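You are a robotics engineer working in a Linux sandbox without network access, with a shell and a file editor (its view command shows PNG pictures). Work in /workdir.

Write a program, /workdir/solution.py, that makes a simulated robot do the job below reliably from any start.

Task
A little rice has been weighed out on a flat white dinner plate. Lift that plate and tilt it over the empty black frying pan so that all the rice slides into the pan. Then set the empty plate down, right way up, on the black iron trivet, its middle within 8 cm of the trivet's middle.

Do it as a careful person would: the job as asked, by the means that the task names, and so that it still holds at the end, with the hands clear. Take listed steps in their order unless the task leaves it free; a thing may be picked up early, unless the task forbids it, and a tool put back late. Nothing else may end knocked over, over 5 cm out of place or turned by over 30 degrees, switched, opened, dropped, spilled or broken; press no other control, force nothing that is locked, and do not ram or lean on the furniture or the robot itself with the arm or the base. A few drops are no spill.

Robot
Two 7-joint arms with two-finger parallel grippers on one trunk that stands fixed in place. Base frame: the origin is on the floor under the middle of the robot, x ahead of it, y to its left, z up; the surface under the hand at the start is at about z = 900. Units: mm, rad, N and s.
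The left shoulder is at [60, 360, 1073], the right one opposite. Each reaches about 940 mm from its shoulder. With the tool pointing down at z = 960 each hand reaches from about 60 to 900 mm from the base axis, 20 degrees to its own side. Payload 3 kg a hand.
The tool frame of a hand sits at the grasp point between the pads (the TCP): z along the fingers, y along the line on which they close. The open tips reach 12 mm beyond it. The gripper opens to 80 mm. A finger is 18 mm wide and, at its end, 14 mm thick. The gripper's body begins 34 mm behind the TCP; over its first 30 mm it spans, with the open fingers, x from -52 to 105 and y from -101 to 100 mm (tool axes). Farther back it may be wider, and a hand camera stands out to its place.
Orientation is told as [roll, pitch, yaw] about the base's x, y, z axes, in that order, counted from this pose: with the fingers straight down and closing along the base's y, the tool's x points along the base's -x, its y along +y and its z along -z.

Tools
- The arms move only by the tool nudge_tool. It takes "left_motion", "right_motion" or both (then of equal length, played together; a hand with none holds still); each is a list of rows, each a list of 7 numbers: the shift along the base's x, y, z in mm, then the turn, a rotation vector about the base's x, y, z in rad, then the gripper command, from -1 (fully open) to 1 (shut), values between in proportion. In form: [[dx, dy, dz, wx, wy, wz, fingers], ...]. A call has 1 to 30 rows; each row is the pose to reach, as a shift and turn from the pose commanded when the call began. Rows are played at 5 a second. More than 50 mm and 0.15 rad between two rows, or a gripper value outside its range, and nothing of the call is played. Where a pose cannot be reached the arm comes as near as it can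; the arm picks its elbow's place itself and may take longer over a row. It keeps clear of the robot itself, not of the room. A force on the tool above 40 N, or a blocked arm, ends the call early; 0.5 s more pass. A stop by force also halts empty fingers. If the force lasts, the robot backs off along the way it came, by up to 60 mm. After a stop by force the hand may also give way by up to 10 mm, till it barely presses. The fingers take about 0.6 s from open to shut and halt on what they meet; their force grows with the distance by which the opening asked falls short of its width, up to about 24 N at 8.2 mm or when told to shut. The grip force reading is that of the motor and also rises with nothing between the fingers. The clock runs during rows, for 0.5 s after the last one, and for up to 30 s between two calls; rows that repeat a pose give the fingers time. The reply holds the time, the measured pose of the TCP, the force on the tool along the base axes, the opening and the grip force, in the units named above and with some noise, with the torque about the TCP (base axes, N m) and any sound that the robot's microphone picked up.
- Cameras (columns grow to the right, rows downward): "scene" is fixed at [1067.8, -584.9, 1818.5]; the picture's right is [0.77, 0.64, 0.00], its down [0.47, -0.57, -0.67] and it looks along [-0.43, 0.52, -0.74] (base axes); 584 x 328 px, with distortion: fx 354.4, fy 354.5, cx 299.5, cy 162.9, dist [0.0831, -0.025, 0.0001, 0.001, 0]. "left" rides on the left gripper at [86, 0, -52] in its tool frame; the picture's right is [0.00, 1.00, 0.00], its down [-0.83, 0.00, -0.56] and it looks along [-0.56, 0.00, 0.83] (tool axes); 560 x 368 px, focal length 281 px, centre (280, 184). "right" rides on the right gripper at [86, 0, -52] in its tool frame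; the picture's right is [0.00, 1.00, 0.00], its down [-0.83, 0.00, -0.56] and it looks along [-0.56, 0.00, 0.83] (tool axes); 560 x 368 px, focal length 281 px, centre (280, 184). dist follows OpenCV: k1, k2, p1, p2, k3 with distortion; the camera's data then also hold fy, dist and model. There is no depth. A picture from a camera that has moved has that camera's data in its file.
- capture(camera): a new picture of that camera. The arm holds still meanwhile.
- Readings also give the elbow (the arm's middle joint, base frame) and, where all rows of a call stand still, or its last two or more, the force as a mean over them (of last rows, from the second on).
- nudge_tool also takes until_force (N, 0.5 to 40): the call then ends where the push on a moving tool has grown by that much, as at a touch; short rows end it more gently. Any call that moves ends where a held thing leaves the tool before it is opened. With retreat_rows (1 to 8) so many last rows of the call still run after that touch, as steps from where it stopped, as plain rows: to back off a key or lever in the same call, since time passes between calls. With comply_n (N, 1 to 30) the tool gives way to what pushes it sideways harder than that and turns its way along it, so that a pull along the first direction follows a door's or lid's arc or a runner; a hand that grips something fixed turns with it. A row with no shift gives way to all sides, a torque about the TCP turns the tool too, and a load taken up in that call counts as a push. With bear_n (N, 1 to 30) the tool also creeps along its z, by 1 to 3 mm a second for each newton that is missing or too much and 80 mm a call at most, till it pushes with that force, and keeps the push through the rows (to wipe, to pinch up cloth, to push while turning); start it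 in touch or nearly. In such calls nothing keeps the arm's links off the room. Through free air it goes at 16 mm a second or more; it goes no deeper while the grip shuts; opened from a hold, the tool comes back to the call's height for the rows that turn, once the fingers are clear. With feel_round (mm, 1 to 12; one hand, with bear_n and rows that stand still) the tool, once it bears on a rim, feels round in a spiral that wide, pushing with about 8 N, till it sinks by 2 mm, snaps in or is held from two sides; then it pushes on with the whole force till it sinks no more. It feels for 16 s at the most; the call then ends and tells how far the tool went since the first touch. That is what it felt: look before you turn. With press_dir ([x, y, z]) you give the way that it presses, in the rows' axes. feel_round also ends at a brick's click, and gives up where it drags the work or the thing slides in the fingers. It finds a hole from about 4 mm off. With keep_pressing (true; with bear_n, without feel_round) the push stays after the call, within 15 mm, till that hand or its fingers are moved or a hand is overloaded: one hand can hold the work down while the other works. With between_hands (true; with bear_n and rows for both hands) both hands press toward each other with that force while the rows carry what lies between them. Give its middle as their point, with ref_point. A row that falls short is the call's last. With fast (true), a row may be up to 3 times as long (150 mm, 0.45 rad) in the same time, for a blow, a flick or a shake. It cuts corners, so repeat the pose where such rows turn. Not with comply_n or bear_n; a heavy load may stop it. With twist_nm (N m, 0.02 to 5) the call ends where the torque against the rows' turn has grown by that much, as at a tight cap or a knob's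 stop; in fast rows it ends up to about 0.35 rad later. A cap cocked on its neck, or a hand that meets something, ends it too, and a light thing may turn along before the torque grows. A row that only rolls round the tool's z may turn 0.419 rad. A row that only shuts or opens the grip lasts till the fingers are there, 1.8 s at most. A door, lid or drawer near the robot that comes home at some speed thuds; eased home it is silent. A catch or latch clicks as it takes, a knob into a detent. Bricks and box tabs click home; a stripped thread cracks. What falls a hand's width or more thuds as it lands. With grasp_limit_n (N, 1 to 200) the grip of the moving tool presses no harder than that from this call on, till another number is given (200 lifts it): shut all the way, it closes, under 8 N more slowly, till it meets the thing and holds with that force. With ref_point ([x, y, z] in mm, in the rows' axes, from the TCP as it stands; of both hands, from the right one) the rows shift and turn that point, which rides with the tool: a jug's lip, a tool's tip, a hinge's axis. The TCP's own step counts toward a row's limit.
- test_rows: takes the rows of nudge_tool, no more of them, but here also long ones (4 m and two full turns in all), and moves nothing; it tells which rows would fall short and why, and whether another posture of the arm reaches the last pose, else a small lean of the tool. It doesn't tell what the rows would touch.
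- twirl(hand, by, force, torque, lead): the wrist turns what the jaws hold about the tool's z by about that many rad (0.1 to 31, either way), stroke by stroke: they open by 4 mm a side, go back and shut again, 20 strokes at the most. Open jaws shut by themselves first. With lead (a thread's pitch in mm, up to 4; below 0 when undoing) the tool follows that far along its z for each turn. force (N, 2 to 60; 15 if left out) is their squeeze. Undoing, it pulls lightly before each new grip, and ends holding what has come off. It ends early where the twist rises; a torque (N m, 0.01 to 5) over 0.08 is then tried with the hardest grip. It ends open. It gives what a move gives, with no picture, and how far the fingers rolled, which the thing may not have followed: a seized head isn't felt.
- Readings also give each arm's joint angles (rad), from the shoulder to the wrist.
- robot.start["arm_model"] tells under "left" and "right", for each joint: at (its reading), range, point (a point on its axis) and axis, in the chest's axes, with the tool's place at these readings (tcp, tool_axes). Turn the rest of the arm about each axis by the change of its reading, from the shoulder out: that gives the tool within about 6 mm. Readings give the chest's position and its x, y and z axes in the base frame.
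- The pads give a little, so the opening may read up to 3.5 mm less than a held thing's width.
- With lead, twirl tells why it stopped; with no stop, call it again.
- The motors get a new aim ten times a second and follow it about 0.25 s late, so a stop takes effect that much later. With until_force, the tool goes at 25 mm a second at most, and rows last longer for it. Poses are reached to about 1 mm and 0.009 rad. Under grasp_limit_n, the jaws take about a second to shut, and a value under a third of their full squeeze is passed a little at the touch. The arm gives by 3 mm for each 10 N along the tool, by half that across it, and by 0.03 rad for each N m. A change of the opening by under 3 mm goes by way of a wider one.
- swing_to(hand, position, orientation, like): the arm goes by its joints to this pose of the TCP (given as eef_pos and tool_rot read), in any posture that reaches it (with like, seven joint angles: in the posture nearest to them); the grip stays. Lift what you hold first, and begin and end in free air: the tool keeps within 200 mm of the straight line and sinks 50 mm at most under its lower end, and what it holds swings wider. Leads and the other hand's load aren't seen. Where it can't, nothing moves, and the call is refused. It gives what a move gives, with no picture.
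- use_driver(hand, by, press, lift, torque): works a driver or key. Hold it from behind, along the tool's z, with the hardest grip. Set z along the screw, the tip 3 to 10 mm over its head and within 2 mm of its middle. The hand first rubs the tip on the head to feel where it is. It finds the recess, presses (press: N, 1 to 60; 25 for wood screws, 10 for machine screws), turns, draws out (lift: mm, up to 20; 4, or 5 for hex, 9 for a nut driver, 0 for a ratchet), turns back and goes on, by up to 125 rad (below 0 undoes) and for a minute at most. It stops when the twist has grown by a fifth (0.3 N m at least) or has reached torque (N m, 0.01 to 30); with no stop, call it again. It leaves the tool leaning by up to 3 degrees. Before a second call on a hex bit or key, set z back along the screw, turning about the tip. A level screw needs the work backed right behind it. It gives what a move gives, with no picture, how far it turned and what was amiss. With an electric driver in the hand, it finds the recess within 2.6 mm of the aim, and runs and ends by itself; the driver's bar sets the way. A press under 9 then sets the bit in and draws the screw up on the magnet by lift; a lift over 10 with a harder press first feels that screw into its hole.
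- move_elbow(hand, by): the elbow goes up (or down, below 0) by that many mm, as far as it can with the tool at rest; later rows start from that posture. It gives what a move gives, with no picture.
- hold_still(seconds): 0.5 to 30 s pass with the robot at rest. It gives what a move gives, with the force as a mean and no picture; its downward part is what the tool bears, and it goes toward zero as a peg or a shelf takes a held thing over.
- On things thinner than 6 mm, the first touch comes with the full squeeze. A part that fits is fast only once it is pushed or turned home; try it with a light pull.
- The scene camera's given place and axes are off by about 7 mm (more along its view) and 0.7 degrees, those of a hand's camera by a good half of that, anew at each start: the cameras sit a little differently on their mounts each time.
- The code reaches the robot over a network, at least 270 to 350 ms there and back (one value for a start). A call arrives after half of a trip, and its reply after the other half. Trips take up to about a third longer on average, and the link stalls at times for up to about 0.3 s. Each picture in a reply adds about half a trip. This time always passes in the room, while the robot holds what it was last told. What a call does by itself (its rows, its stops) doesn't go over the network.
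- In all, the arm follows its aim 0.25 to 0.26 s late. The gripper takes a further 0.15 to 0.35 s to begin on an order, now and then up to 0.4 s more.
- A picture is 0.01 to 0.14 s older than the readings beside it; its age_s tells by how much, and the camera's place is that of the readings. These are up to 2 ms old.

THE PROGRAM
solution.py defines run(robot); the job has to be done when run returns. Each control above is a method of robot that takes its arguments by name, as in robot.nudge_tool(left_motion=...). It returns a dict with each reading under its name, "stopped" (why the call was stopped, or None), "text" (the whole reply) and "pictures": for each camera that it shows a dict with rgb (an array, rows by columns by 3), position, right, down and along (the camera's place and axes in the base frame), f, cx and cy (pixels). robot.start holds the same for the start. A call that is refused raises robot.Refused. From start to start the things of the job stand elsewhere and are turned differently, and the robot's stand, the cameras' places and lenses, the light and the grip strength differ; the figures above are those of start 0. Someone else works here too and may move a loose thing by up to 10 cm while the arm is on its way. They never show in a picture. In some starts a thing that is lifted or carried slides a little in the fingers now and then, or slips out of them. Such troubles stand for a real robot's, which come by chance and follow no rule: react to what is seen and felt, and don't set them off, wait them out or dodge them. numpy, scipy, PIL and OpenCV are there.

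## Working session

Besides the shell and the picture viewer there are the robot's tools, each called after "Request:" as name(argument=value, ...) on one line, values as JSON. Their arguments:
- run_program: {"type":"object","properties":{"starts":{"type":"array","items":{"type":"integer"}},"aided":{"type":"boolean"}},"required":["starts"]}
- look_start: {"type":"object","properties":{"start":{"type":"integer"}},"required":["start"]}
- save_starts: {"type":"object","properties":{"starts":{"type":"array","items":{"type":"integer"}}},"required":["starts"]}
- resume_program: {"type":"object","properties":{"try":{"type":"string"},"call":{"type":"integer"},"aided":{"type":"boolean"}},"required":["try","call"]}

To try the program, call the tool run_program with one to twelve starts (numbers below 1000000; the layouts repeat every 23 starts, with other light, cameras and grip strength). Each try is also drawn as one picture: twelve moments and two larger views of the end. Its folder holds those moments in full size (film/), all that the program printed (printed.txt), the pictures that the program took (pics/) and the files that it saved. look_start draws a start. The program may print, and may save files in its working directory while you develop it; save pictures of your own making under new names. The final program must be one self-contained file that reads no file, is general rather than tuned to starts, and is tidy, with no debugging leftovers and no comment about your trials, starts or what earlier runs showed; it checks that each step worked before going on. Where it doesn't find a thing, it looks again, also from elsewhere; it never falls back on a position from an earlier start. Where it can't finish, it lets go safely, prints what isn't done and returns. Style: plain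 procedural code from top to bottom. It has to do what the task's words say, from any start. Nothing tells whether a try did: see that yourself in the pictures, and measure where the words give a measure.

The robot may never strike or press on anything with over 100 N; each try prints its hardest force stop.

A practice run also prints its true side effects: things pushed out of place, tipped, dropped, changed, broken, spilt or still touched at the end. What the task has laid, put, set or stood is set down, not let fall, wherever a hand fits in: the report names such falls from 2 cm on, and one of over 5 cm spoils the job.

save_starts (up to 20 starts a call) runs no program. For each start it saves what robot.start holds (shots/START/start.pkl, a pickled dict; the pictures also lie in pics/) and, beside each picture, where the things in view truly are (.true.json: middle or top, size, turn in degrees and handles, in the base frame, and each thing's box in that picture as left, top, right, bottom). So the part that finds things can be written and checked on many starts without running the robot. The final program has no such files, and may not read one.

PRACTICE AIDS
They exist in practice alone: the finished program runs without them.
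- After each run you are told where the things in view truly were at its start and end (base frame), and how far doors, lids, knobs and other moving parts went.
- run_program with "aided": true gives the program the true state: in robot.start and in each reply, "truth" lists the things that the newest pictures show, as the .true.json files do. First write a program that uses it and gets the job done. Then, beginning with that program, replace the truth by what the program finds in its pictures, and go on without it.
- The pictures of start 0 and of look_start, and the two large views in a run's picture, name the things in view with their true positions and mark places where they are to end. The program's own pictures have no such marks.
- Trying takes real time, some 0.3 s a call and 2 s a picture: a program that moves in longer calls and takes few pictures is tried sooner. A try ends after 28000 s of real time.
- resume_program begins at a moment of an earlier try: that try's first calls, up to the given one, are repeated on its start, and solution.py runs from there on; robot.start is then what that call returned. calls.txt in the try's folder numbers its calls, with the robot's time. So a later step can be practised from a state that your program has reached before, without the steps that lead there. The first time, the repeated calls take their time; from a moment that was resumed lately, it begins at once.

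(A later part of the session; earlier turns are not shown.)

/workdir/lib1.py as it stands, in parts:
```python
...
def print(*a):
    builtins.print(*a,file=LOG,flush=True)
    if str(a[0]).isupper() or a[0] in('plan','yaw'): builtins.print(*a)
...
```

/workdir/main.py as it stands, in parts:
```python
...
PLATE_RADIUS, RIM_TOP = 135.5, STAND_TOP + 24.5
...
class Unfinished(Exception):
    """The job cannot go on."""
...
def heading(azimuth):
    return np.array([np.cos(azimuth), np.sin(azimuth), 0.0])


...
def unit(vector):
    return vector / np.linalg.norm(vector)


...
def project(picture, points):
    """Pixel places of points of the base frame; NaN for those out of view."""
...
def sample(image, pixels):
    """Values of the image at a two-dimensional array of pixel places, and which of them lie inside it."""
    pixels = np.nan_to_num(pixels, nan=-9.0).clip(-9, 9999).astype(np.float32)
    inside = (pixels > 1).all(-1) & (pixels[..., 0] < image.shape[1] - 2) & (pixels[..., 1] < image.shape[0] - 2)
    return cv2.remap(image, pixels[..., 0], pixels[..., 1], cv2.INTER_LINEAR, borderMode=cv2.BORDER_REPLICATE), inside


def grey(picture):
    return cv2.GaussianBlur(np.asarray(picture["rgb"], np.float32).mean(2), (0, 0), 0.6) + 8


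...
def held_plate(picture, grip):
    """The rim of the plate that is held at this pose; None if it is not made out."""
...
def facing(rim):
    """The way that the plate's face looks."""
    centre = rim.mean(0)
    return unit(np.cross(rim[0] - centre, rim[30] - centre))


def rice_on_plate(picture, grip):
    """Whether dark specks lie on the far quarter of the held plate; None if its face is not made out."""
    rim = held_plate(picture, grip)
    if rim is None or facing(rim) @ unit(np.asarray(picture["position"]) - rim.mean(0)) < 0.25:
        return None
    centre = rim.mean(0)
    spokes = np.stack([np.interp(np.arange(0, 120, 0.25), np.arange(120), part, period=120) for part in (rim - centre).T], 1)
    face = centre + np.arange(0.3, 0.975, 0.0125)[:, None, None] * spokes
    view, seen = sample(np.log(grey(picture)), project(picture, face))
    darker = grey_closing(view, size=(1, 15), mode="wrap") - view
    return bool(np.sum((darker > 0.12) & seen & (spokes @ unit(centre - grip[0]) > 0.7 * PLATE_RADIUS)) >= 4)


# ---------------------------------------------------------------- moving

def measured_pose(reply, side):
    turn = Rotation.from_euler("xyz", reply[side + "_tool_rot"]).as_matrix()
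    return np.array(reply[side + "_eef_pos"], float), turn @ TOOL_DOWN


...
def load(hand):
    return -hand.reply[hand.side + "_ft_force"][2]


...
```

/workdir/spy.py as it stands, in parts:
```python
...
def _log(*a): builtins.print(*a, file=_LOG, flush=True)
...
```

View /workdir/m0.png

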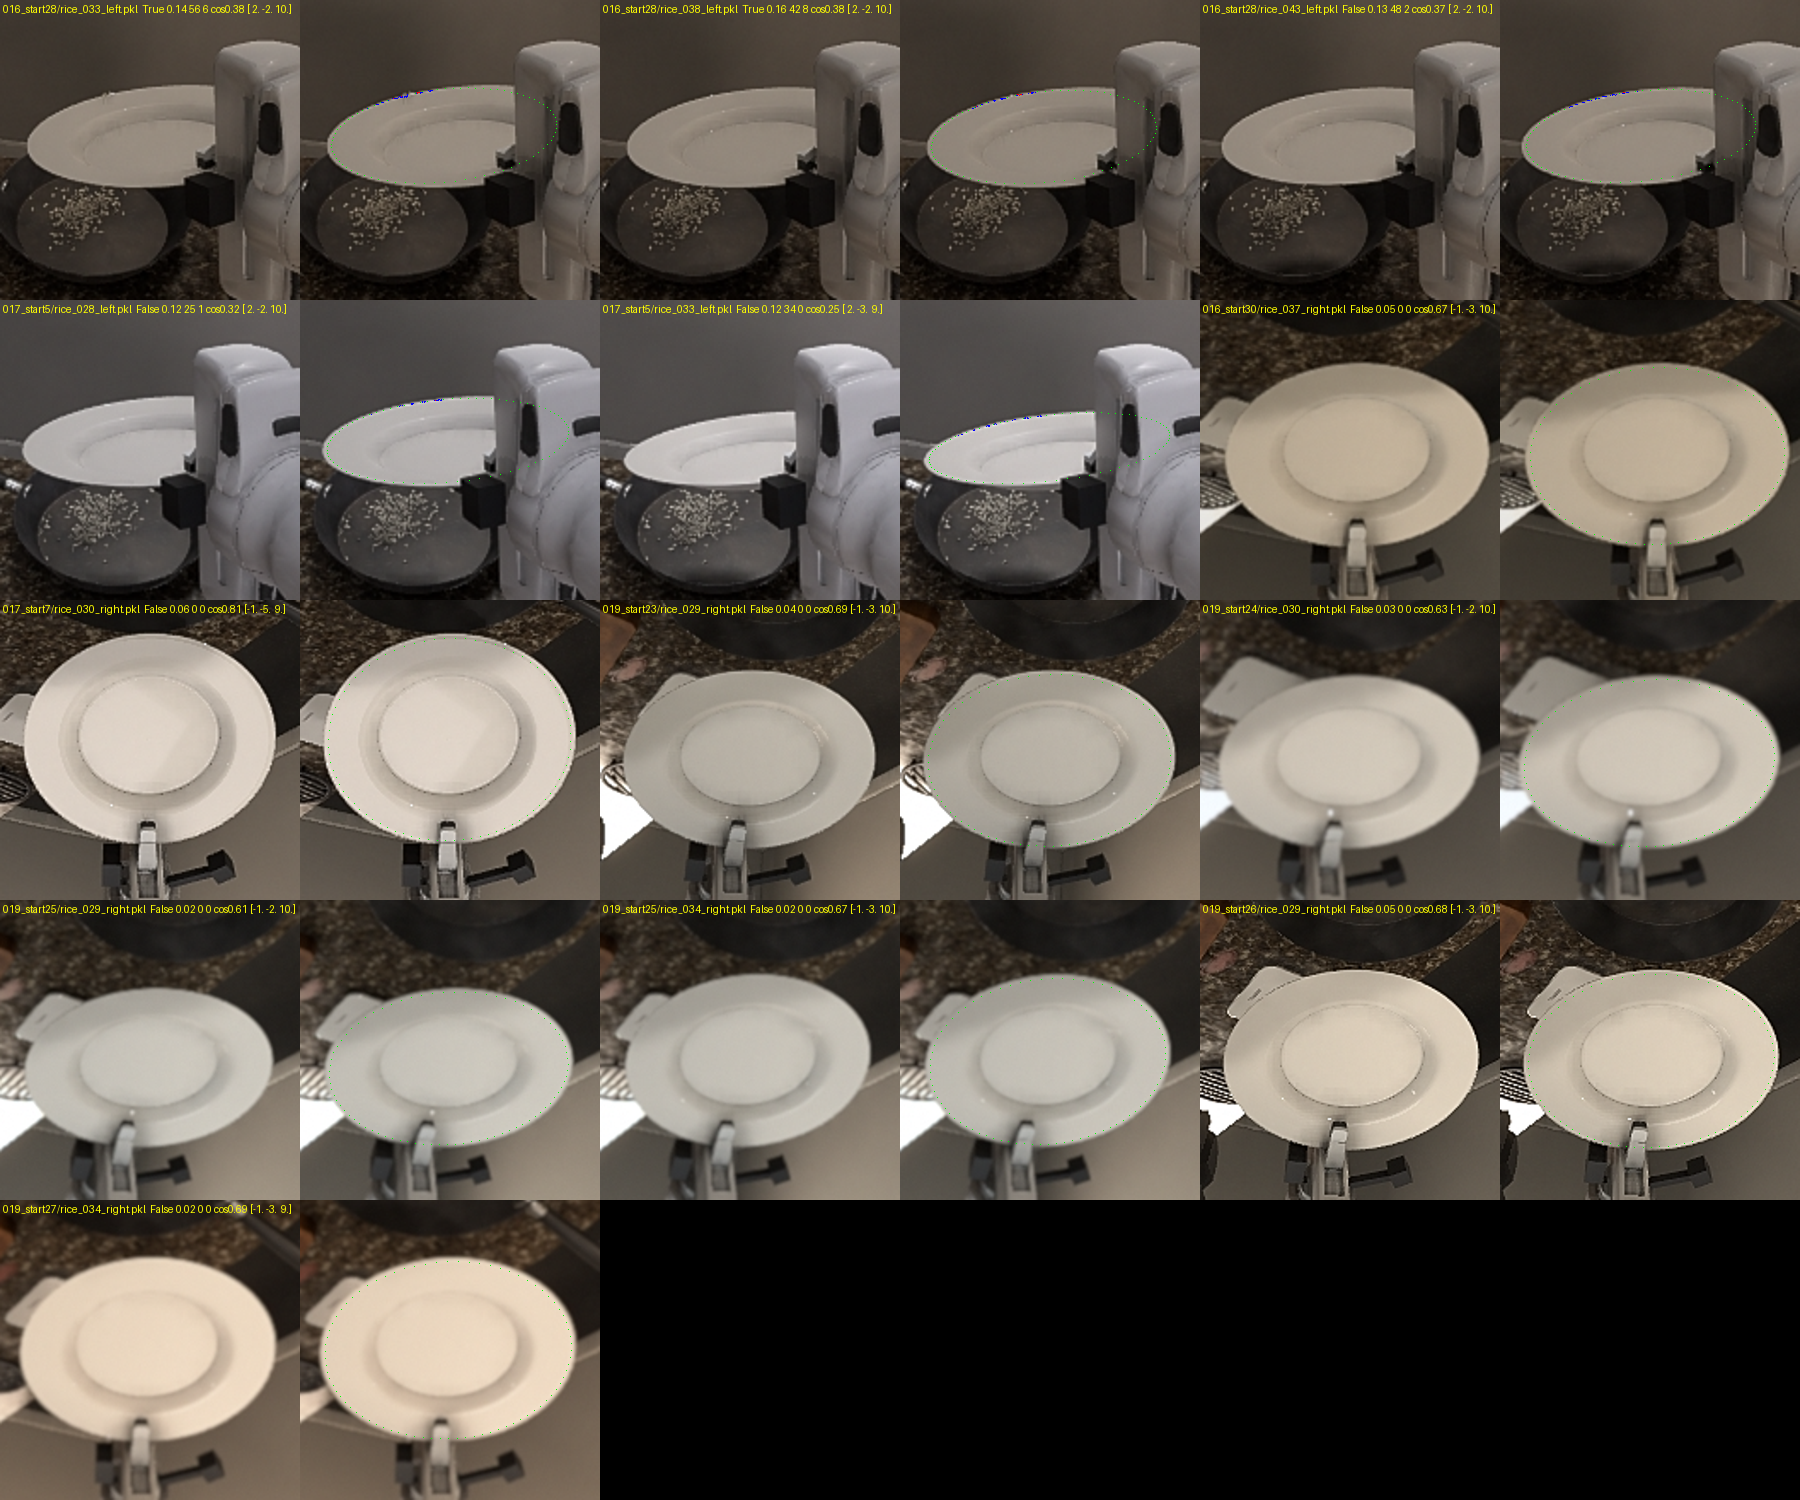

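```bash
cd /workdir && python3 - <<'E'
s=open('main.py').read()
old=s[s.index('def rice_on_plate'):s.index('# ---------------------------------------------------------------- moving')]
new='''def rice_on_plate(picture, grip):
    """Whether dark specks lie on the far quarter of the held plate; None if its face is not made out."""
    rim = held_plate(picture, grip)
    if rim is None:
        return None
    centre = rim.mean(0)
    sight = np.asarray(picture["position"]) - centre
    squareness = facing(rim) @ unit(sight)
    if squareness < 0.25:
        return None
    pixel = np.linalg.norm(sight) / picture["f"] / squareness
    spokes = np.stack([np.interp(np.arange(480) / 4, np.arange(120), part, period=120) for part in (rim - centre).T], 1)
    face = centre + np.arange(1 - 1.5 * pixel / PLATE_RADIUS, 0.3, -0.0125)[::-1, None, None] * spokes
    view, seen = sample(np.log(grey(picture)), project(picture, face))
    darker = grey_closing(view, size=(1, 15), mode="wrap") - view
    return bool(np.sum((darker > 0.12) & seen & (spokes @ unit(centre - grip[0]) > 0.7 * PLATE_RADIUS)) >= 4)


'''
open('main.py','w').write(s.replace(old,new))
E
python3 t6.py 'runs/*/rice*.pkl'
```

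```text
runs/014_start13/rice_030_right.pkl False 0.05 0 0 cos0.61 [-1. -1. 10.]
runs/014_start14/rice_027_right.pkl False 0.07 0 0 cos0.33 [ 0.  1. 10.]
runs/015_start15/rice_027_right.pkl False 0.05 0 0 cos0.57 [-0. -1. 10.]
runs/015_start18/rice_036_right.pkl None
runs/015_start20/rice_040_right.pkl False 0.12 9 2 cos0.27 [ 1.  1. 10.]
runs/015_start30/rice_048_right.pkl None
runs/016_start1/rice_027_right.pkl False 0.03 0 0 cos0.85 [-2. -5.  9.]
runs/016_start28/rice_033_left.pkl False 0.11 8 0 cos0.38 [ 2. -2. 10.]
runs/016_start28/rice_038_left.pkl False 0.05 0 0 cos0.38 [ 2. -2. 10.]
runs/016_start28/rice_043_left.pkl False 0.05 0 0 cos0.37 [ 2. -2. 10.]
runs/016_start30/rice_037_right.pkl False 0.04 0 0 cos0.67 [-1. -3. 10.]
runs/017_start16/rice_028_right.pkl False 0.02 0 0 cos0.74 [-1. -4.  9.]
runs/017_start19/rice_029_right.pkl False 0.07 0 0 cos0.67 [-1. -3. 10.]
runs/017_start5/rice_028_left.pkl False 0.02 0 0 cos0.32 [ 2. -2. 10.]
runs/017_start5/rice_033_left.pkl False 0.03 0 0 cos0.25 [ 2. -3.  9.]
runs/017_start7/rice_030_right.pkl False 0.05 0 0 cos0.81 [-1. -5.  9.]
runs/018_start11/rice_031_right.pkl False 0.04 0 0 cos0.86 [-2. -5.  8.]
runs/018_start12/rice_043_right.pkl False 0.10 3 0 cos0.98 [-3. -7.  7.]
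runs/018_start16/rice_030_right.pkl False 0.03 0 0 cos0.80 [-1. -4.  9.]
runs/018_start2/rice_032_right.pkl False 0.02 0 0 cos0.74 [-2. -3.  9.]
runs/018_start22/rice_028_right.pkl False 0.03 0 0 cos0.65 [-1. -2. 10.]
runs/018_start4/rice_035_right.pkl False 0.03 0 0 cos0.66 [-1. -3. 10.]
runs/019_start11/rice_029_right.pkl False 0.05 0 0 cos0.82 [-2. -4.  9.]
runs/019_start12/rice_029_right.pkl False 0.04 0 0 cos0.86 [-2. -5.  8.]
runs/019_start17/rice_031_right.pkl False 0.03 0 0 cos0.84 [-1. -5.  9.]
runs/019_start23/rice_029_right.pkl False 0.05 0 0 cos0.69 [-1. -3. 10.]
runs/019_start24/rice_030_right.pkl False 0.04 0 0 cos0.63 [-1. -2. 10.]
runs/019_start25/rice_029_right.pkl False 0.03 0 0 cos0.61 [-1. -2. 10.]
runs/019_start25/rice_034_right.pkl False 0.02 0 0 cos0.67 [-1. -3. 10.]
runs/019_start26/rice_029_right.pkl False 0.06 0 0 cos0.68 [-1. -3. 10.]
runs/019_start27/rice_034_right.pkl False 0.02 0 0 cos0.69 [-1. -3.  9.]
```

```bash
cd /workdir && python3 t6.py 'runs/019_start2[3-6]/held*.pkl'
```

```text
runs/019_start23/held_019_right.pkl True 0.26 373 173 cos0.25 [-2.  2. 10.]
runs/019_start23/held_022_right.pkl None
runs/019_start23/held_024_right.pkl True 0.33 491 261 cos0.27 [ 1.  2. 10.]
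runs/019_start23/held_029_right.pkl False 0.05 0 0 cos0.69 [-1. -3. 10.]
runs/019_start24/held_019_right.pkl True 0.14 17 5 cos0.25 [-2.  2. 10.]
runs/019_start24/held_023_right.pkl None
runs/019_start24/held_025_right.pkl False 0.06 0 0 cos0.26 [ 1.  2. 10.]
runs/019_start24/held_030_right.pkl False 0.04 0 0 cos0.63 [-1. -2. 10.]
runs/019_start25/held_019_right.pkl None
runs/019_start25/held_022_right.pkl None
runs/019_start25/held_024_right.pkl True 0.14 117 27 cos0.26 [ 1.  2. 10.]
runs/019_start25/held_029_right.pkl False 0.03 0 0 cos0.61 [-1. -2. 10.]
runs/019_start25/held_034_right.pkl False 0.02 0 0 cos0.67 [-1. -3. 10.]
runs/019_start26/held_019_right.pkl None
runs/019_start26/held_022_right.pkl None
runs/019_start26/held_024_right.pkl True 0.38 424 243 cos0.27 [ 1.  2. 10.]
runs/019_start26/held_029_right.pkl False 0.06 0 0 cos0.68 [-1. -3. 10.]
```

View /workdir/m0.png

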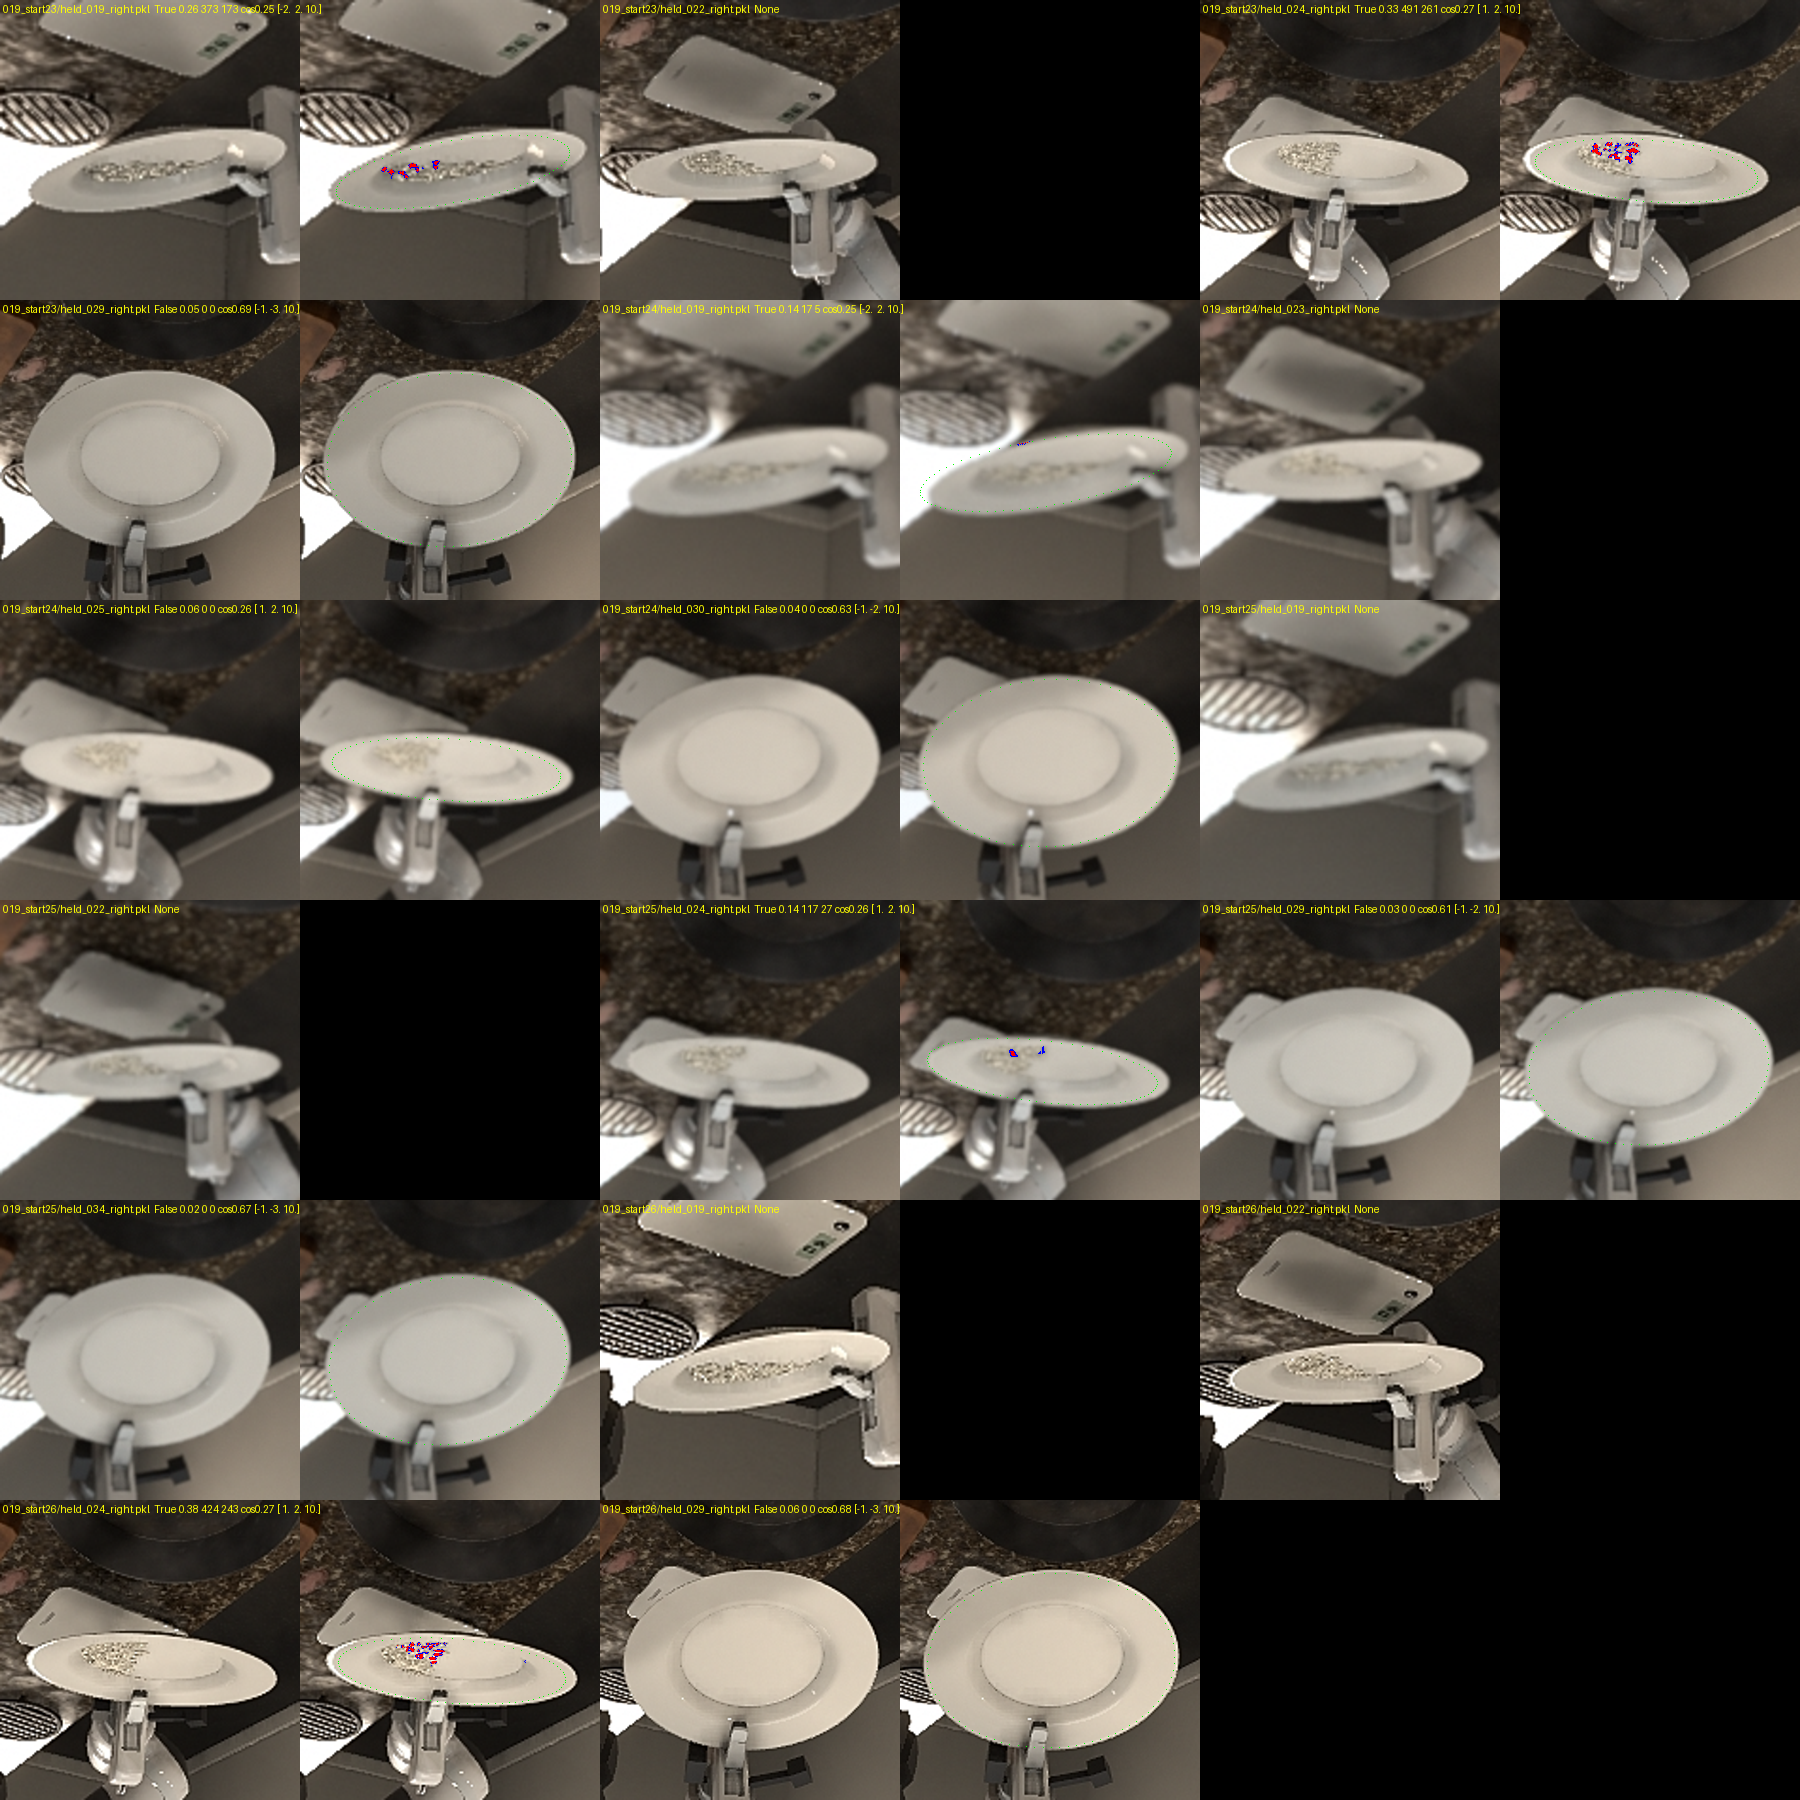

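```bash
cd /workdir && cat > t11.py <<'E'
import sys,pickle,glob,main
from main import *
for f in sorted(glob.glob('runs/01[4-9]*/rice*.pkl'))+sorted(glob.glob('runs/019*/held_02[345]*.pkl')):
    picture,grip=pickle.load(open(f,'rb'))
    rim=held_plate(picture,grip)
    if rim is None: continue
    centre=rim.mean(0); sight=picture['position']-centre; sq=facing(rim)@unit(sight)
    if sq<0.22: continue
    pixel=np.linalg.norm(sight)/picture['f']/sq
    spokes = np.stack([np.interp(np.arange(480) / 4, np.arange(120), part, period=120) for part in (rim - centre).T], 1)
    face = centre + np.arange(1 - 1.5 * pixel / PLATE_RADIUS, 0.3, -0.0125)[::-1, None, None] * spokes
    out=[]
    rgb=picture['rgb'].astype(np.float32)
    for img,sz in ((grey(picture),15),(cv2.GaussianBlur(rgb[...,2],(0,0),0.6)+8,15),(cv2.GaussianBlur(rgb[...,2],(0,0),0.6)+8,31),(cv2.GaussianBlur(rgb[...,2],(0,0),1.0)+8,41)):
        view,seen=sample(np.log(img),project(picture,face))
        d=(grey_closing(view,size=(1,sz),mode='wrap')-view)*(seen&(spokes@unit(centre-grip[0])>0.7*PLATE_RADIUS))
        out.append(f'{np.sort(d.ravel())[-4]:.3f}')
    print(f, f'{sq:.2f}',*out)
E
python3 t11.py
```

```text
runs/014_start13/rice_030_right.pkl 0.61 0.044 0.049 0.052 0.033
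runs/014_start14/rice_027_right.pkl 0.33 0.047 0.047 0.074 0.075
runs/015_start15/rice_027_right.pkl 0.57 0.041 0.051 0.066 0.049
runs/015_start20/rice_040_right.pkl 0.27 0.096 0.102 0.115 0.078
runs/016_start1/rice_027_right.pkl 0.85 0.021 0.024 0.027 0.047
runs/016_start28/rice_033_left.pkl 0.38 0.095 0.111 0.129 0.116
runs/016_start28/rice_038_left.pkl 0.38 0.039 0.043 0.054 0.065
runs/016_start28/rice_043_left.pkl 0.37 0.046 0.047 0.048 0.044
runs/016_start30/rice_037_right.pkl 0.67 0.038 0.037 0.073 0.068
runs/017_start16/rice_028_right.pkl 0.74 0.018 0.018 0.029 0.028
runs/017_start19/rice_029_right.pkl 0.67 0.031 0.035 0.064 0.042
runs/017_start5/rice_028_left.pkl 0.32 0.022 0.020 0.026 0.041
runs/017_start5/rice_033_left.pkl 0.25 0.028 0.028 0.037 0.036
runs/017_start7/rice_030_right.pkl 0.81 0.029 0.030 0.052 0.039
runs/018_start11/rice_031_right.pkl 0.86 0.025 0.026 0.040 0.055
runs/018_start12/rice_043_right.pkl 0.98 0.077 0.079 0.140 0.099
runs/018_start16/rice_030_right.pkl 0.80 0.025 0.026 0.039 0.049
runs/018_start2/rice_032_right.pkl 0.74 0.019 0.020 0.049 0.047
runs/018_start22/rice_028_right.pkl 0.65 0.030 0.035 0.056 0.038
runs/018_start4/rice_035_right.pkl 0.66 0.027 0.028 0.042 0.057
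runs/019_start11/rice_029_right.pkl 0.82 0.034 0.037 0.047 0.042
runs/019_start12/rice_029_right.pkl 0.86 0.033 0.033 0.047 0.072
runs/019_start17/rice_031_right.pkl 0.84 0.026 0.028 0.040 0.041
runs/019_start23/rice_029_right.pkl 0.69 0.044 0.046 0.050 0.033
runs/019_start24/rice_030_right.pkl 0.63 0.029 0.026 0.040 0.055
runs/019_start25/rice_029_right.pkl 0.61 0.023 0.022 0.034 0.039
runs/019_start25/rice_034_right.pkl 0.67 0.021 0.024 0.038 0.037
runs/019_start26/rice_029_right.pkl 0.68 0.041 0.043 0.054 0.039
runs/019_start27/rice_034_right.pkl 0.69 0.022 0.025 0.031 0.032
runs/019_start11/held_024_right.pkl 0.61 0.243 0.258 0.258 0.168
runs/019_start12/held_024_right.pkl 0.68 0.356 0.395 0.458 0.271
runs/019_start17/held_024_right.pkl 0.53 0.174 0.194 0.231 0.183
runs/019_start23/held_024_right.pkl 0.27 0.265 0.291 0.323 0.171
runs/019_start24/held_025_right.pkl 0.26 0.058 0.060 0.106 0.114
runs/019_start25/held_024_right.pkl 0.26 0.141 0.148 0.191 0.160
runs/019_start26/held_024_right.pkl 0.27 0.345 0.367 0.408 0.170
```

```bash
cd /workdir && sed -i 's/(darker > 0.12) \& seen/(darker > 0.08) \& seen/' main.py && python3 - <<'E'
import dev,numpy as np
F={31:('sag',1),32:('sag',2),33:('sag',3),34:('giveup',0),35:('blind',0),36:('stale',0),28:('stale',1),37:('stale',2),30:('sag',2)}
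tab={}
for k,v in F.items():
    s,_=dev.load(k); tab[k]=(list(np.round(s['left_eef_pos'],1).tolist())+list(np.round(s['right_eef_pos'],1).tolist()), float(np.asarray(s['pictures']['scene']['position'])[0]), v)
    print(k,tab[k])
open('faults.py','w').write('''
# ======== recovery tests ========
_TABLE = %r
_F = [None, 0]
_run2 = run
def run(robot):
    here = np.r_[robot.start['left_eef_pos'], robot.start['right_eef_pos']]
    for k, (p, sx, f) in _TABLE.items():
        if np.abs(here - p).max() < 3 and abs(robot.start['pictures']['scene']['position'][0] - sx) < 0.2: _F[:] = f
    builtins.print('FAULT', _F, end='; '); _log('FAULT', _F)
    if _F[0] == 'blind':
        for p in robot.start['pictures'].values(): p['rgb'] = np.full_like(p['rgb'], 90)
    _run2(robot)
_cl = check_level; _C = [0]
def check_level(robot, hand, watcher, world, least_width=0.8):
    _C[0] += 1
    return _cl(robot, hand, watcher, world, 99 if _F[0] == 'sag' and _C[0] == _F[1] else least_width)
_pl = plan_landing
def plan_landing(*a):
    if _F[0] == 'giveup': raise Unfinished('test')
    return _pl(*a)
_pw = post_watcher
def post_watcher(robot, watcher, world):
    if _F[0] == 'stale':
        a, b, c = [(60, 200, 0), (170, 100, 270), (0, 300, 120)][_F[1]]
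        world.plate = world.plate + 95 * heading(np.radians(a)); world.pan = world.pan + 95 * heading(np.radians(b)); world.trivet = world.trivet + 95 * heading(np.radians(c))
    return _pw(robot, watcher, world)
''' % tab)
E
cat main.py spy.py faults.py > solution.py && python3 -c "import ast;ast.parse(open('/workdir/solution.py').read())"
```

```text
31 ([426.5, 332.1, 1327.6, 480.2, -70.6, 1274.3], 1400.8, ('sag', 1))
32 ([476.2, 242.2, 1260.4, 608.7, -151.4, 1254.0], 1156.0, ('sag', 2))
33 ([515.6, 313.7, 1242.7, 563.2, -163.0, 1237.6], 1157.3, ('sag', 3))
34 ([519.2, 269.7, 1328.6, 461.7, -148.6, 1304.7], 1327.7, ('giveup', 0))
35 ([554.2, 251.0, 1240.5, 603.1, -189.3, 1251.5], 1217.8, ('blind', 0))
36 ([428.7, 284.0, 1232.7, 581.1, -207.3, 1285.7], 1057.3, ('stale', 0))
28 ([556.5, 276.9, 1270.2, 535.5, -132.9, 1315.3], 1460.8, ('stale', 1))
37 ([549.1, 282.5, 1326.4, 472.5, -109.5, 1323.3], 1341.3, ('stale', 2))
30 ([553.8, 206.1, 1297.6, 489.6, -233.1, 1287.2], 1277.8, ('sag', 2))
```

Request:
run_program(starts=[31,32,33,34,35,36,28,37,30], aided=true)

```text
start 31: the program ran to its end; ended at 140 s after 70 calls; force stops 0; side effects: none; picture: runs/020_start31/film.png
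truly, at the start (base frame, mm): dinner plate middle [699.0, 150.0, 930.0], turned -135.0 degrees; frying pan middle [528.0, -230.0, 943.0], turned -32.0 degrees; trivet top [937.0, 421.0, 918.0], turned 91.0 degrees
truly, at the end (base frame, mm): dinner plate middle [940.0, 419.0, 930.0], turned -137.0 degrees; frying pan middle [528.0, -230.0, 943.0], turned -32.0 degrees; trivet top [937.0, 421.0, 918.0], turned 91.0 degrees; trivet middle [937.0, 421.0, 909.0], turned 91.0 degrees; kitchen scale middle [686.0, 163.0, 909.0], turned -135.0 degrees; kitchen scale tare button middle [586.0, 185.0, 919.0], slid to -0.0 (shut 0.0, open 2.0)
truly, parts that move: kitchen scale tare button slides from 0 (shut) to 2 (open) mm: -0 at the start, -0 to -0 on the way, -0 at the end; left crockery cupboard door turns from 0 (shut) to 108 (open) degrees: 0 at the start, 0 to 0 on the way, 0 at the end
FAULT ['sag', 1]; approach; LAID DOWN; Taking the plate anew: the plate slid in the fingers.
approach; pour 104; rice False; Done.

start 32: the program ran to its end; ended at 144 s after 73 calls; force stops 0; side effects: none; picture: runs/020_start32/film.png
truly, at the start (base frame, mm): dinner plate middle [663.0, 115.0, 930.0], turned -135.0 degrees; frying pan middle [543.0, -246.0, 943.0], turned -45.0 degrees; trivet top [905.0, 362.0, 918.0], turned -15.0 degrees; chilli middle [785.0, -106.0, 939.0], turned 25.0 degrees; kitchen scale middle [651.0, 127.0, 909.0], turned -135.0 degrees
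truly, at the end (base frame, mm): dinner plate middle [907.0, 372.0, 930.0], turned -129.0 degrees; frying pan middle [543.0, -246.0, 943.0], turned -45.0 degrees; trivet top [905.0, 362.0, 918.0], turned -15.0 degrees; trivet middle [905.0, 362.0, 909.0], turned -15.0 degrees; kitchen scale middle [651.0, 127.0, 909.0], turned -135.0 degrees
truly, parts that move: kitchen scale tare button slides from 0 (shut) to 2 (open) mm: -0 at the start, -0 to 2 on the way, 2 at the end; left crockery cupboard door turns from 0 (shut) to 108 (open) degrees: 0 at the start, 0 to 0 on the way, 0 at the end
FAULT ['sag', 2]; approach; pour 104; LAID DOWN; Taking the plate anew: the plate slid in the fingers.
approach; pour 104; rice False; Done.

start 33: the program ran to its end; ended at 156 s after 81 calls; force stops 0; side effects: none; picture: runs/020_start33/film.png
truly, at the start (base frame, mm): dinner plate middle [734.0, 115.0, 930.0], turned -135.0 degrees; frying pan middle [614.0, -246.0, 943.0], turned -45.0 degrees; trivet top [919.0, 325.0, 918.0], turned -131.0 degrees; kitchen scale tare button middle [622.0, 149.0, 919.0], slid to -0.0 (shut 0.0, open 2.0); chilli middle [856.0, -106.0, 939.0], turned 25.0 degrees; kitchen scale middle [721.0, 127.0, 909.0], turned -135.0 degrees
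truly, at the end (base frame, mm): dinner plate middle [907.0, 320.0, 930.0], turned -136.0 degrees; frying pan middle [614.0, -246.0, 943.0], turned -45.0 degrees; trivet top [919.0, 325.0, 918.0], turned -131.0 degrees; trivet middle [919.0, 325.0, 909.0], turned -131.0 degrees; kitchen scale middle [721.0, 127.0, 909.0], turned -135.0 degrees
truly, parts that move: kitchen scale tare button slides from 0 (shut) to 2 (open) mm: -0 at the start, -0 to 0.5 on the way, 0.5 at the end; left crockery cupboard door turns from 0 (shut) to 108 (open) degrees: 0 at the start, 0 to 0 on the way, 0 at the end
FAULT ['sag', 3]; approach; pour 100; LAID DOWN; Taking the plate anew: the plate slid in the fingers.
approach; pour 100; rice False; Done.

start 34: the program ran to its end; ended at 89 s after 40 calls; force stops 0; side effects: none; picture: runs/020_start34/film.png
truly, at the start (base frame, mm): dinner plate middle [663.0, 115.0, 930.0], turned -135.0 degrees; frying pan middle [439.0, -207.0, 943.0], turned -66.0 degrees; trivet top [882.0, 317.0, 918.0], turned 2.0 degrees
truly, at the end (base frame, mm): dinner plate middle [649.0, 166.0, 930.0], turned -135.0 degrees; frying pan middle [439.0, -207.0, 943.0], turned -66.0 degrees; trivet top [882.0, 317.0, 918.0], turned 2.0 degrees; kitchen scale tare button middle [551.0, 149.0, 919.0], slid to -0.0 (shut 0.0, open 2.0); kitchen scale middle [651.0, 127.0, 909.0], turned -135.0 degrees; trivet middle [882.0, 317.0, 909.0], turned 2.0 degrees
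truly, parts that move: kitchen scale tare button slides from 0 (shut) to 2 (open) mm: -0 at the start, -0 to -0 on the way, -0 at the end; left crockery cupboard door turns from 0 (shut) to 108 (open) degrees: 0 at the start, 0 to 0 on the way, 0 at the end
FAULT ['giveup', 0]; approach; pour 104; rice False; LAID DOWN; Not done: setting the plate on the trivet, because test.

start 35: the program ran to its end; ended at 107 s after 49 calls; force stops 0; side effects: none; picture: runs/020_start35/film.png
truly, at the start (base frame, mm): dinner plate middle [663.0, 44.0, 930.0], turned -135.0 degrees; frying pan middle [394.0, -274.0, 943.0], turned -130.0 degrees; trivet top [878.0, 294.0, 918.0], turned 126.0 degrees; chilli middle [785.0, -177.0, 939.0], turned 25.0 degrees; kitchen scale middle [651.0, 57.0, 909.0], turned -135.0 degrees
truly, at the end (base frame, mm): dinner plate middle [886.0, 300.0, 930.0], turned -136.0 degrees; frying pan middle [394.0, -274.0, 943.0], turned -130.0 degrees; trivet top [878.0, 294.0, 918.0], turned 126.0 degrees; trivet middle [878.0, 294.0, 909.0], turned 126.0 degrees; kitchen scale middle [651.0, 56.0, 909.0], turned -135.0 degrees
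truly, parts that move: kitchen scale tare button slides from 0 (shut) to 2 (open) mm: -0 at the start, -0 to -0 on the way, -0 at the end; left crockery cupboard door turns from 0 (shut) to 108 (open) degrees: 0 at the start, 0 to 0 on the way, 0 at the end
FAULT ['blind', 0]; approach; pour 104; rice False; Done.

start 36: the program ran to its end; ended at 85 s after 36 calls; force stops 0; side effects: dinner plate is still touched; picture: runs/020_start36/film.png
truly, at the start (base frame, mm): dinner plate middle [663.0, 115.0, 930.0], turned -135.0 degrees; frying pan middle [446.0, -290.0, 943.0], turned -62.0 degrees; trivet top [857.0, 311.0, 918.0], turned -19.0 degrees; kitchen scale tare button middle [551.0, 149.0, 919.0], slid to -0.0 (shut 0.0, open 2.0); chilli middle [785.0, -106.0, 939.0], turned 25.0 degrees; kitchen scale middle [651.0, 127.0, 909.0], turned -135.0 degrees
truly, at the end (base frame, mm): dinner plate middle [641.0, 178.0, 931.0], turned -135.0 degrees; frying pan middle [446.0, -290.0, 943.0], turned -62.0 degrees; trivet top [857.0, 311.0, 918.0], turned -19.0 degrees; kitchen scale tare button middle [551.0, 149.0, 919.0], slid to -0.0 (shut 0.0, open 2.0); kitchen scale middle [651.0, 127.0, 909.0], turned -135.0 degrees; trivet middle [857.0, 311.0, 909.0], turned -19.0 degrees; chilli middle [785.0, -106.0, 939.0], turned 25.0 degrees; left crockery cupboard door middle [628.0, 219.0, 511.0], turned to 0.0 degrees (shut 0.0, open 108.0)
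truly, parts that move: kitchen scale tare button slides from 0 (shut) to 2 (open) mm: -0 at the start, -0 to -0 on the way, -0 at the end; left crockery cupboard door turns from 0 (shut) to 108 (open) degrees: 0 at the start, 0 to 0 on the way, 0 at the end
FAULT ['stale', 0]; approach; pour 104; rice False; LAID DOWN; The plate could not be put back and is still held.
Not done: setting the plate on the trivet, because there is no way to set the plate down on the trivet.

start 28: the program ran to its end; ended at 102 s after 51 calls; force stops 0; side effects: none; picture: runs/020_start28/film.png
truly, at the start (base frame, mm): dinner plate middle [588.0, 150.0, 930.0], turned -90.0 degrees; frying pan middle [739.0, -327.0, 943.0], turned -6.0 degrees; trivet top [532.0, 426.0, 918.0], turned -102.0 degrees; kitchen scale middle [570.0, 150.0, 909.0], turned -90.0 degrees; trivet middle [532.0, 426.0, 909.0], turned -102.0 degrees
truly, at the end (base frame, mm): dinner plate middle [539.0, 415.0, 930.0], turned -77.0 degrees; frying pan middle [739.0, -327.0, 943.0], turned -6.0 degrees; trivet top [532.0, 426.0, 918.0], turned -102.0 degrees; kitchen scale tare button middle [484.0, 95.0, 919.0], slid to -0.0 (shut 0.0, open 2.0); kitchen scale middle [570.0, 150.0, 909.0], turned -90.0 degrees
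truly, parts that move: kitchen scale tare button slides from 0 (shut) to 2 (open) mm: -0 at the start, -0 to -0 on the way, -0 at the end; left crockery cupboard door turns from 0 (shut) to 108 (open) degrees: 0 at the start, 0 to 0 on the way, 0 at the end
FAULT ['stale', 1]; approach; pour 104; rice False; Done.

start 37: the program ran to its end; ended at 98 s after 47 calls; force stops 0; side effects: none; picture: runs/020_start37/film.png
truly, at the start (base frame, mm): dinner plate middle [663.0, 115.0, 930.0], turned -135.0 degrees; frying pan middle [502.0, -247.0, 943.0], turned -33.0 degrees; trivet top [897.0, 322.0, 918.0], turned -145.0 degrees
truly, at the end (base frame, mm): dinner plate middle [882.0, 336.0, 930.0], turned -135.0 degrees; frying pan middle [502.0, -247.0, 943.0], turned -33.0 degrees; trivet top [897.0, 322.0, 918.0], turned -145.0 degrees; trivet middle [897.0, 322.0, 909.0], turned -145.0 degrees; kitchen scale middle [651.0, 127.0, 909.0], turned -135.0 degrees; kitchen scale tare button middle [551.0, 149.0, 919.0], slid to -0.0 (shut 0.0, open 2.0)
truly, parts that move: left crockery cupboard door turns from 0 (shut) to 108 (open) degrees: 0 at the start, 0 to 0 on the way, 0 at the end; kitchen scale tare button slides from 0 (shut) to 2 (open) mm: -0 at the start, -0 to -0 on the way, -0 at the end
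FAULT ['stale', 2]; approach; pour 104; rice False; Done.

start 30: the program ran to its end; ended at 149 s after 89 calls; force stops 0; side effects: none; picture: runs/020_start30/film.png
truly, at the start (base frame, mm): dinner plate middle [699.0, 79.0, 930.0], turned -135.0 degrees; frying pan middle [390.0, -280.0, 943.0], turned 143.0 degrees; trivet top [896.0, 312.0, 918.0], turned 116.0 degrees; kitchen scale middle [686.0, 92.0, 909.0], turned -135.0 degrees
truly, at the end (base frame, mm): dinner plate middle [904.0, 325.0, 930.0], turned -131.0 degrees; frying pan middle [390.0, -280.0, 943.0], turned 143.0 degrees; trivet top [896.0, 312.0, 918.0], turned 116.0 degrees; trivet middle [896.0, 312.0, 909.0], turned 116.0 degrees; kitchen scale middle [686.0, 92.0, 909.0], turned -135.0 degrees
truly, parts that move: kitchen scale tare button slides from 0 (shut) to 2 (open) mm: -0 at the start, -0 to 1.7 on the way, -0 at the end; left crockery cupboard door turns from 0 (shut) to 108 (open) degrees: 0 at the start, 0 to 0 on the way, 0 at the end
FAULT ['sag', 2]; approach; pour 90; LAID DOWN; Taking the plate anew: the plate slid in the fingers.
approach; pour 90; rice False; Done.
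```

```bash
cd /workdir && cat runs/020_start36/log.txt | cut -c1-230
```

```text
FAULT ['stale', 0]
      find plate_map ['0', '0', '0'] (array([666., 108.]), None) err[ 3. -7.]
      find pan_map ['0', '0', '0'] (array([ 417., -216.]), None) err[12.3 -3.7]
      find trivet_map ['0', '0', '0'] (array([858., 306.]), None) err[ 1. -5.]
      find plate_map ['0'] (array([675., 111.]), None) err[12. -4.]
      find plate_map ['0'] (array([663., 117.]), None) err[0. 2.]
      find plate_map ['0'] (array([666., 108.]), None) err[ 3. -7.]
      edge (np.float64(-44.8), np.float64(143.0))
  1 swing            t  7.7 [ 278. -527. 1343.] pit  90 Fz  0.5 T 0.01 w79.8 f  0 | tilt  0 dist 855.4 side-563
      joints [ 0.2 -0.9 -0.5  2.  -0.1  2.  -1.6]
  2 swing            t 10.3 [ 515.  260. 1190.] pit  45 Fz  0.2 T-0.00 w80.0 f  0 | tilt  0 dist 332.4 side -2
      joints [-0.6 -0.7  0.5  2.5  1.2  1.   0.2]
  3 measure_plate    t 11.7 [ 515.  260. 1190.] pit  45 Fz  0.3 T 0.03 w80.0 f  0 | tilt  0 dist 332.4 side -2
      find plate_map ['006_left'] (array([668.5, 112.3]), '006_left') err[ 5.5 -2.7]
      lying (array([663.5, 112.9, 947.2]), 'tilt', 0, 'err[ 0.5 -2.1]')
      find plate_map ['004_right'] (array([660.5, 115.9]), '004_right') err[-2.5  0.9]
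      find plate_map ['005_scene'] (array([675.5, 112.9]), '005_scene') err[12.5 -2.1]
      find plate_map ['006_left'] (array([669.5, 112.9]), '006_left') err[ 6.5 -2.1]
      edge (np.float64(-44.8), np.float64(143.0))
      find plate_map ['004_right'] (array([660.5, 115.9]), '004_right') err[-2.5  0.9]
      find plate_map ['005_scene'] (array([675.5, 112.9]), '005_scene') err[12.5 -2.1]
  7 approach_plate   t 17.9 [551. 225. 953.] pit  12 Fz  0.0 T 0.04 w16.4 f  0 | tilt  0 dist 158.7 side -1
      find plate_map ['008_right'] (array([657.5, 112.9]), '008_right') err[-5.5 -2.1]
      find plate_map ['009_scene'] (array([675.5, 112.9]), '009_scene') err[12.5 -2.1]
 10 draw_plate_out   t 21.7 [582. 193. 943.] pit  12 Fz  0.3 T 0.00 w16.4 f  0 | tilt  0 dist 113.5 side -2
 11 draw_plate_out   t 23.5 [582. 194. 942.] pit  12 Fz  0.2 T 0.01 w 2.5 f 41 | tilt  1 dist 114.3 side -0
 12 draw_plate_out   t 26.2 [559. 259. 943.] pit  12 Fz -0.2 T 0.00 w 2.5 f 41 | tilt  1 dist 113.9 side -1
 13 grip_deep        t 27.8 [559. 258. 944.] pit  12 Fz -0.1 T-0.01 w17.9 f  0 | tilt  0 dist 114.0 side -0
 14 grip_deep        t 29.2 [561. 258. 935.] pit   3 Fz -0.2 T 0.04 w17.9 f  0 | tilt  0 dist 111.5 side  1
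 15 grip_deep        t 31.3 [573. 247. 934.] pit   3 Fz -0.8 T 0.08 w17.9 f  0 | tilt  0 dist  99.7 side  1
 16 grip_deep        t 33.8 [574. 246. 934.] pit   4 Fz -0.5 T-0.66 w 8.1 f 41 | tilt  5 dist 100.2 side  1
 17 take_plate       t 36.5 [573. 245. 974.] pit  -3 Fz -6.1 T-0.60 w 8.1 f 41 | tilt 12 dist  99.8 side  0
 18 take_plate       t 39.1 [ 574.  246. 1041.] pit  -6 Fz -6.3 T-0.61 w 8.1 f 41 | tilt 15 dist  99.9 side  1
      HELD (-15, 97)
      find pan_map ['019_right'] (array([ 402.7, -212.5]), '019_right') err[-2.  -0.2]
 21 go_over_pan      t 43.5 [ 550.  124. 1041.] pit  -6 Fz -6.7 T-0.61 w 8.1 f 41 | tilt 15 dist 100.0 side  1
      HELD (-16, 172)
 23 go_over_pan      t 47.4 [ 523.    3. 1042.] pit  -6 Fz -6.6 T-0.62 w 7.6 f 41 | tilt 15 dist 100.4 side  0
      HELD (-15, 93)
      find pan_map ['024_right'] (array([ 408.7, -212.5]), '024_right') err[ 4.  -0.2]
 25 pour_rice        t 52.9 [ 485.  -60. 1119.] pit  45 Fz -6.3 T-0.45 w 7.0 f 41 | tilt 35 dist 101.4 side -0
 26 pour_rice        t 58.8 [ 395. -210. 1177.] pit 104 Fz -6.7 T 0.02 w 5.3 f 41 | tilt 82 dist 102.0 side -0
 27 pour_rice        t 61.2 [ 397. -213. 1177.] pit 104 Fz -5.2 T-0.03 w 5.3 f 41 | tilt 83 dist 101.1 side  0
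 28 pour_rice        t 65.7 [ 501.  -33. 1156.] pit  25 Fz -5.8 T-0.61 w 6.9 f 41 | tilt 17 dist 102.1 side -1
      HELD (17, 96)
      RICE False
      find trivet_map ['030_right', '031_scene'] None 
 32 set_on_trivet    t 72.1 [ 606.  215. 1161.] pit  25 Fz -5.9 T-0.61 w 3.4 f 41 | tilt 17 dist 107.6 side -0
 33 put_back         t 75.5 [ 605.  214. 1219.] pit  25 Fz -5.9 T-0.62 w 3.4 f 40 | tilt 17 dist 106.7 side -0
 34 put_back         t 77.8 [ 564.  255. 1100.] pit   5 Fz -6.0 T-0.64 w 3.4 f 42 | tilt  3 dist 107.6 side -0
 35 lay_down         t 81.4 [566. 253. 989.] pit   8 Fz -5.7 T-0.65 w 3.4 f 41 | tilt  0 dist 107.5 side -1
 36 lay_down         t 84.8 [565. 254. 937.] pit   8 Fz -4.9 T-0.55 w 3.2 f 41 | tilt  1 dist 107.2 side -0 stopped in row 13 (left hand): the force on the tool changed by as much as was asked; the commanded pose now l
```

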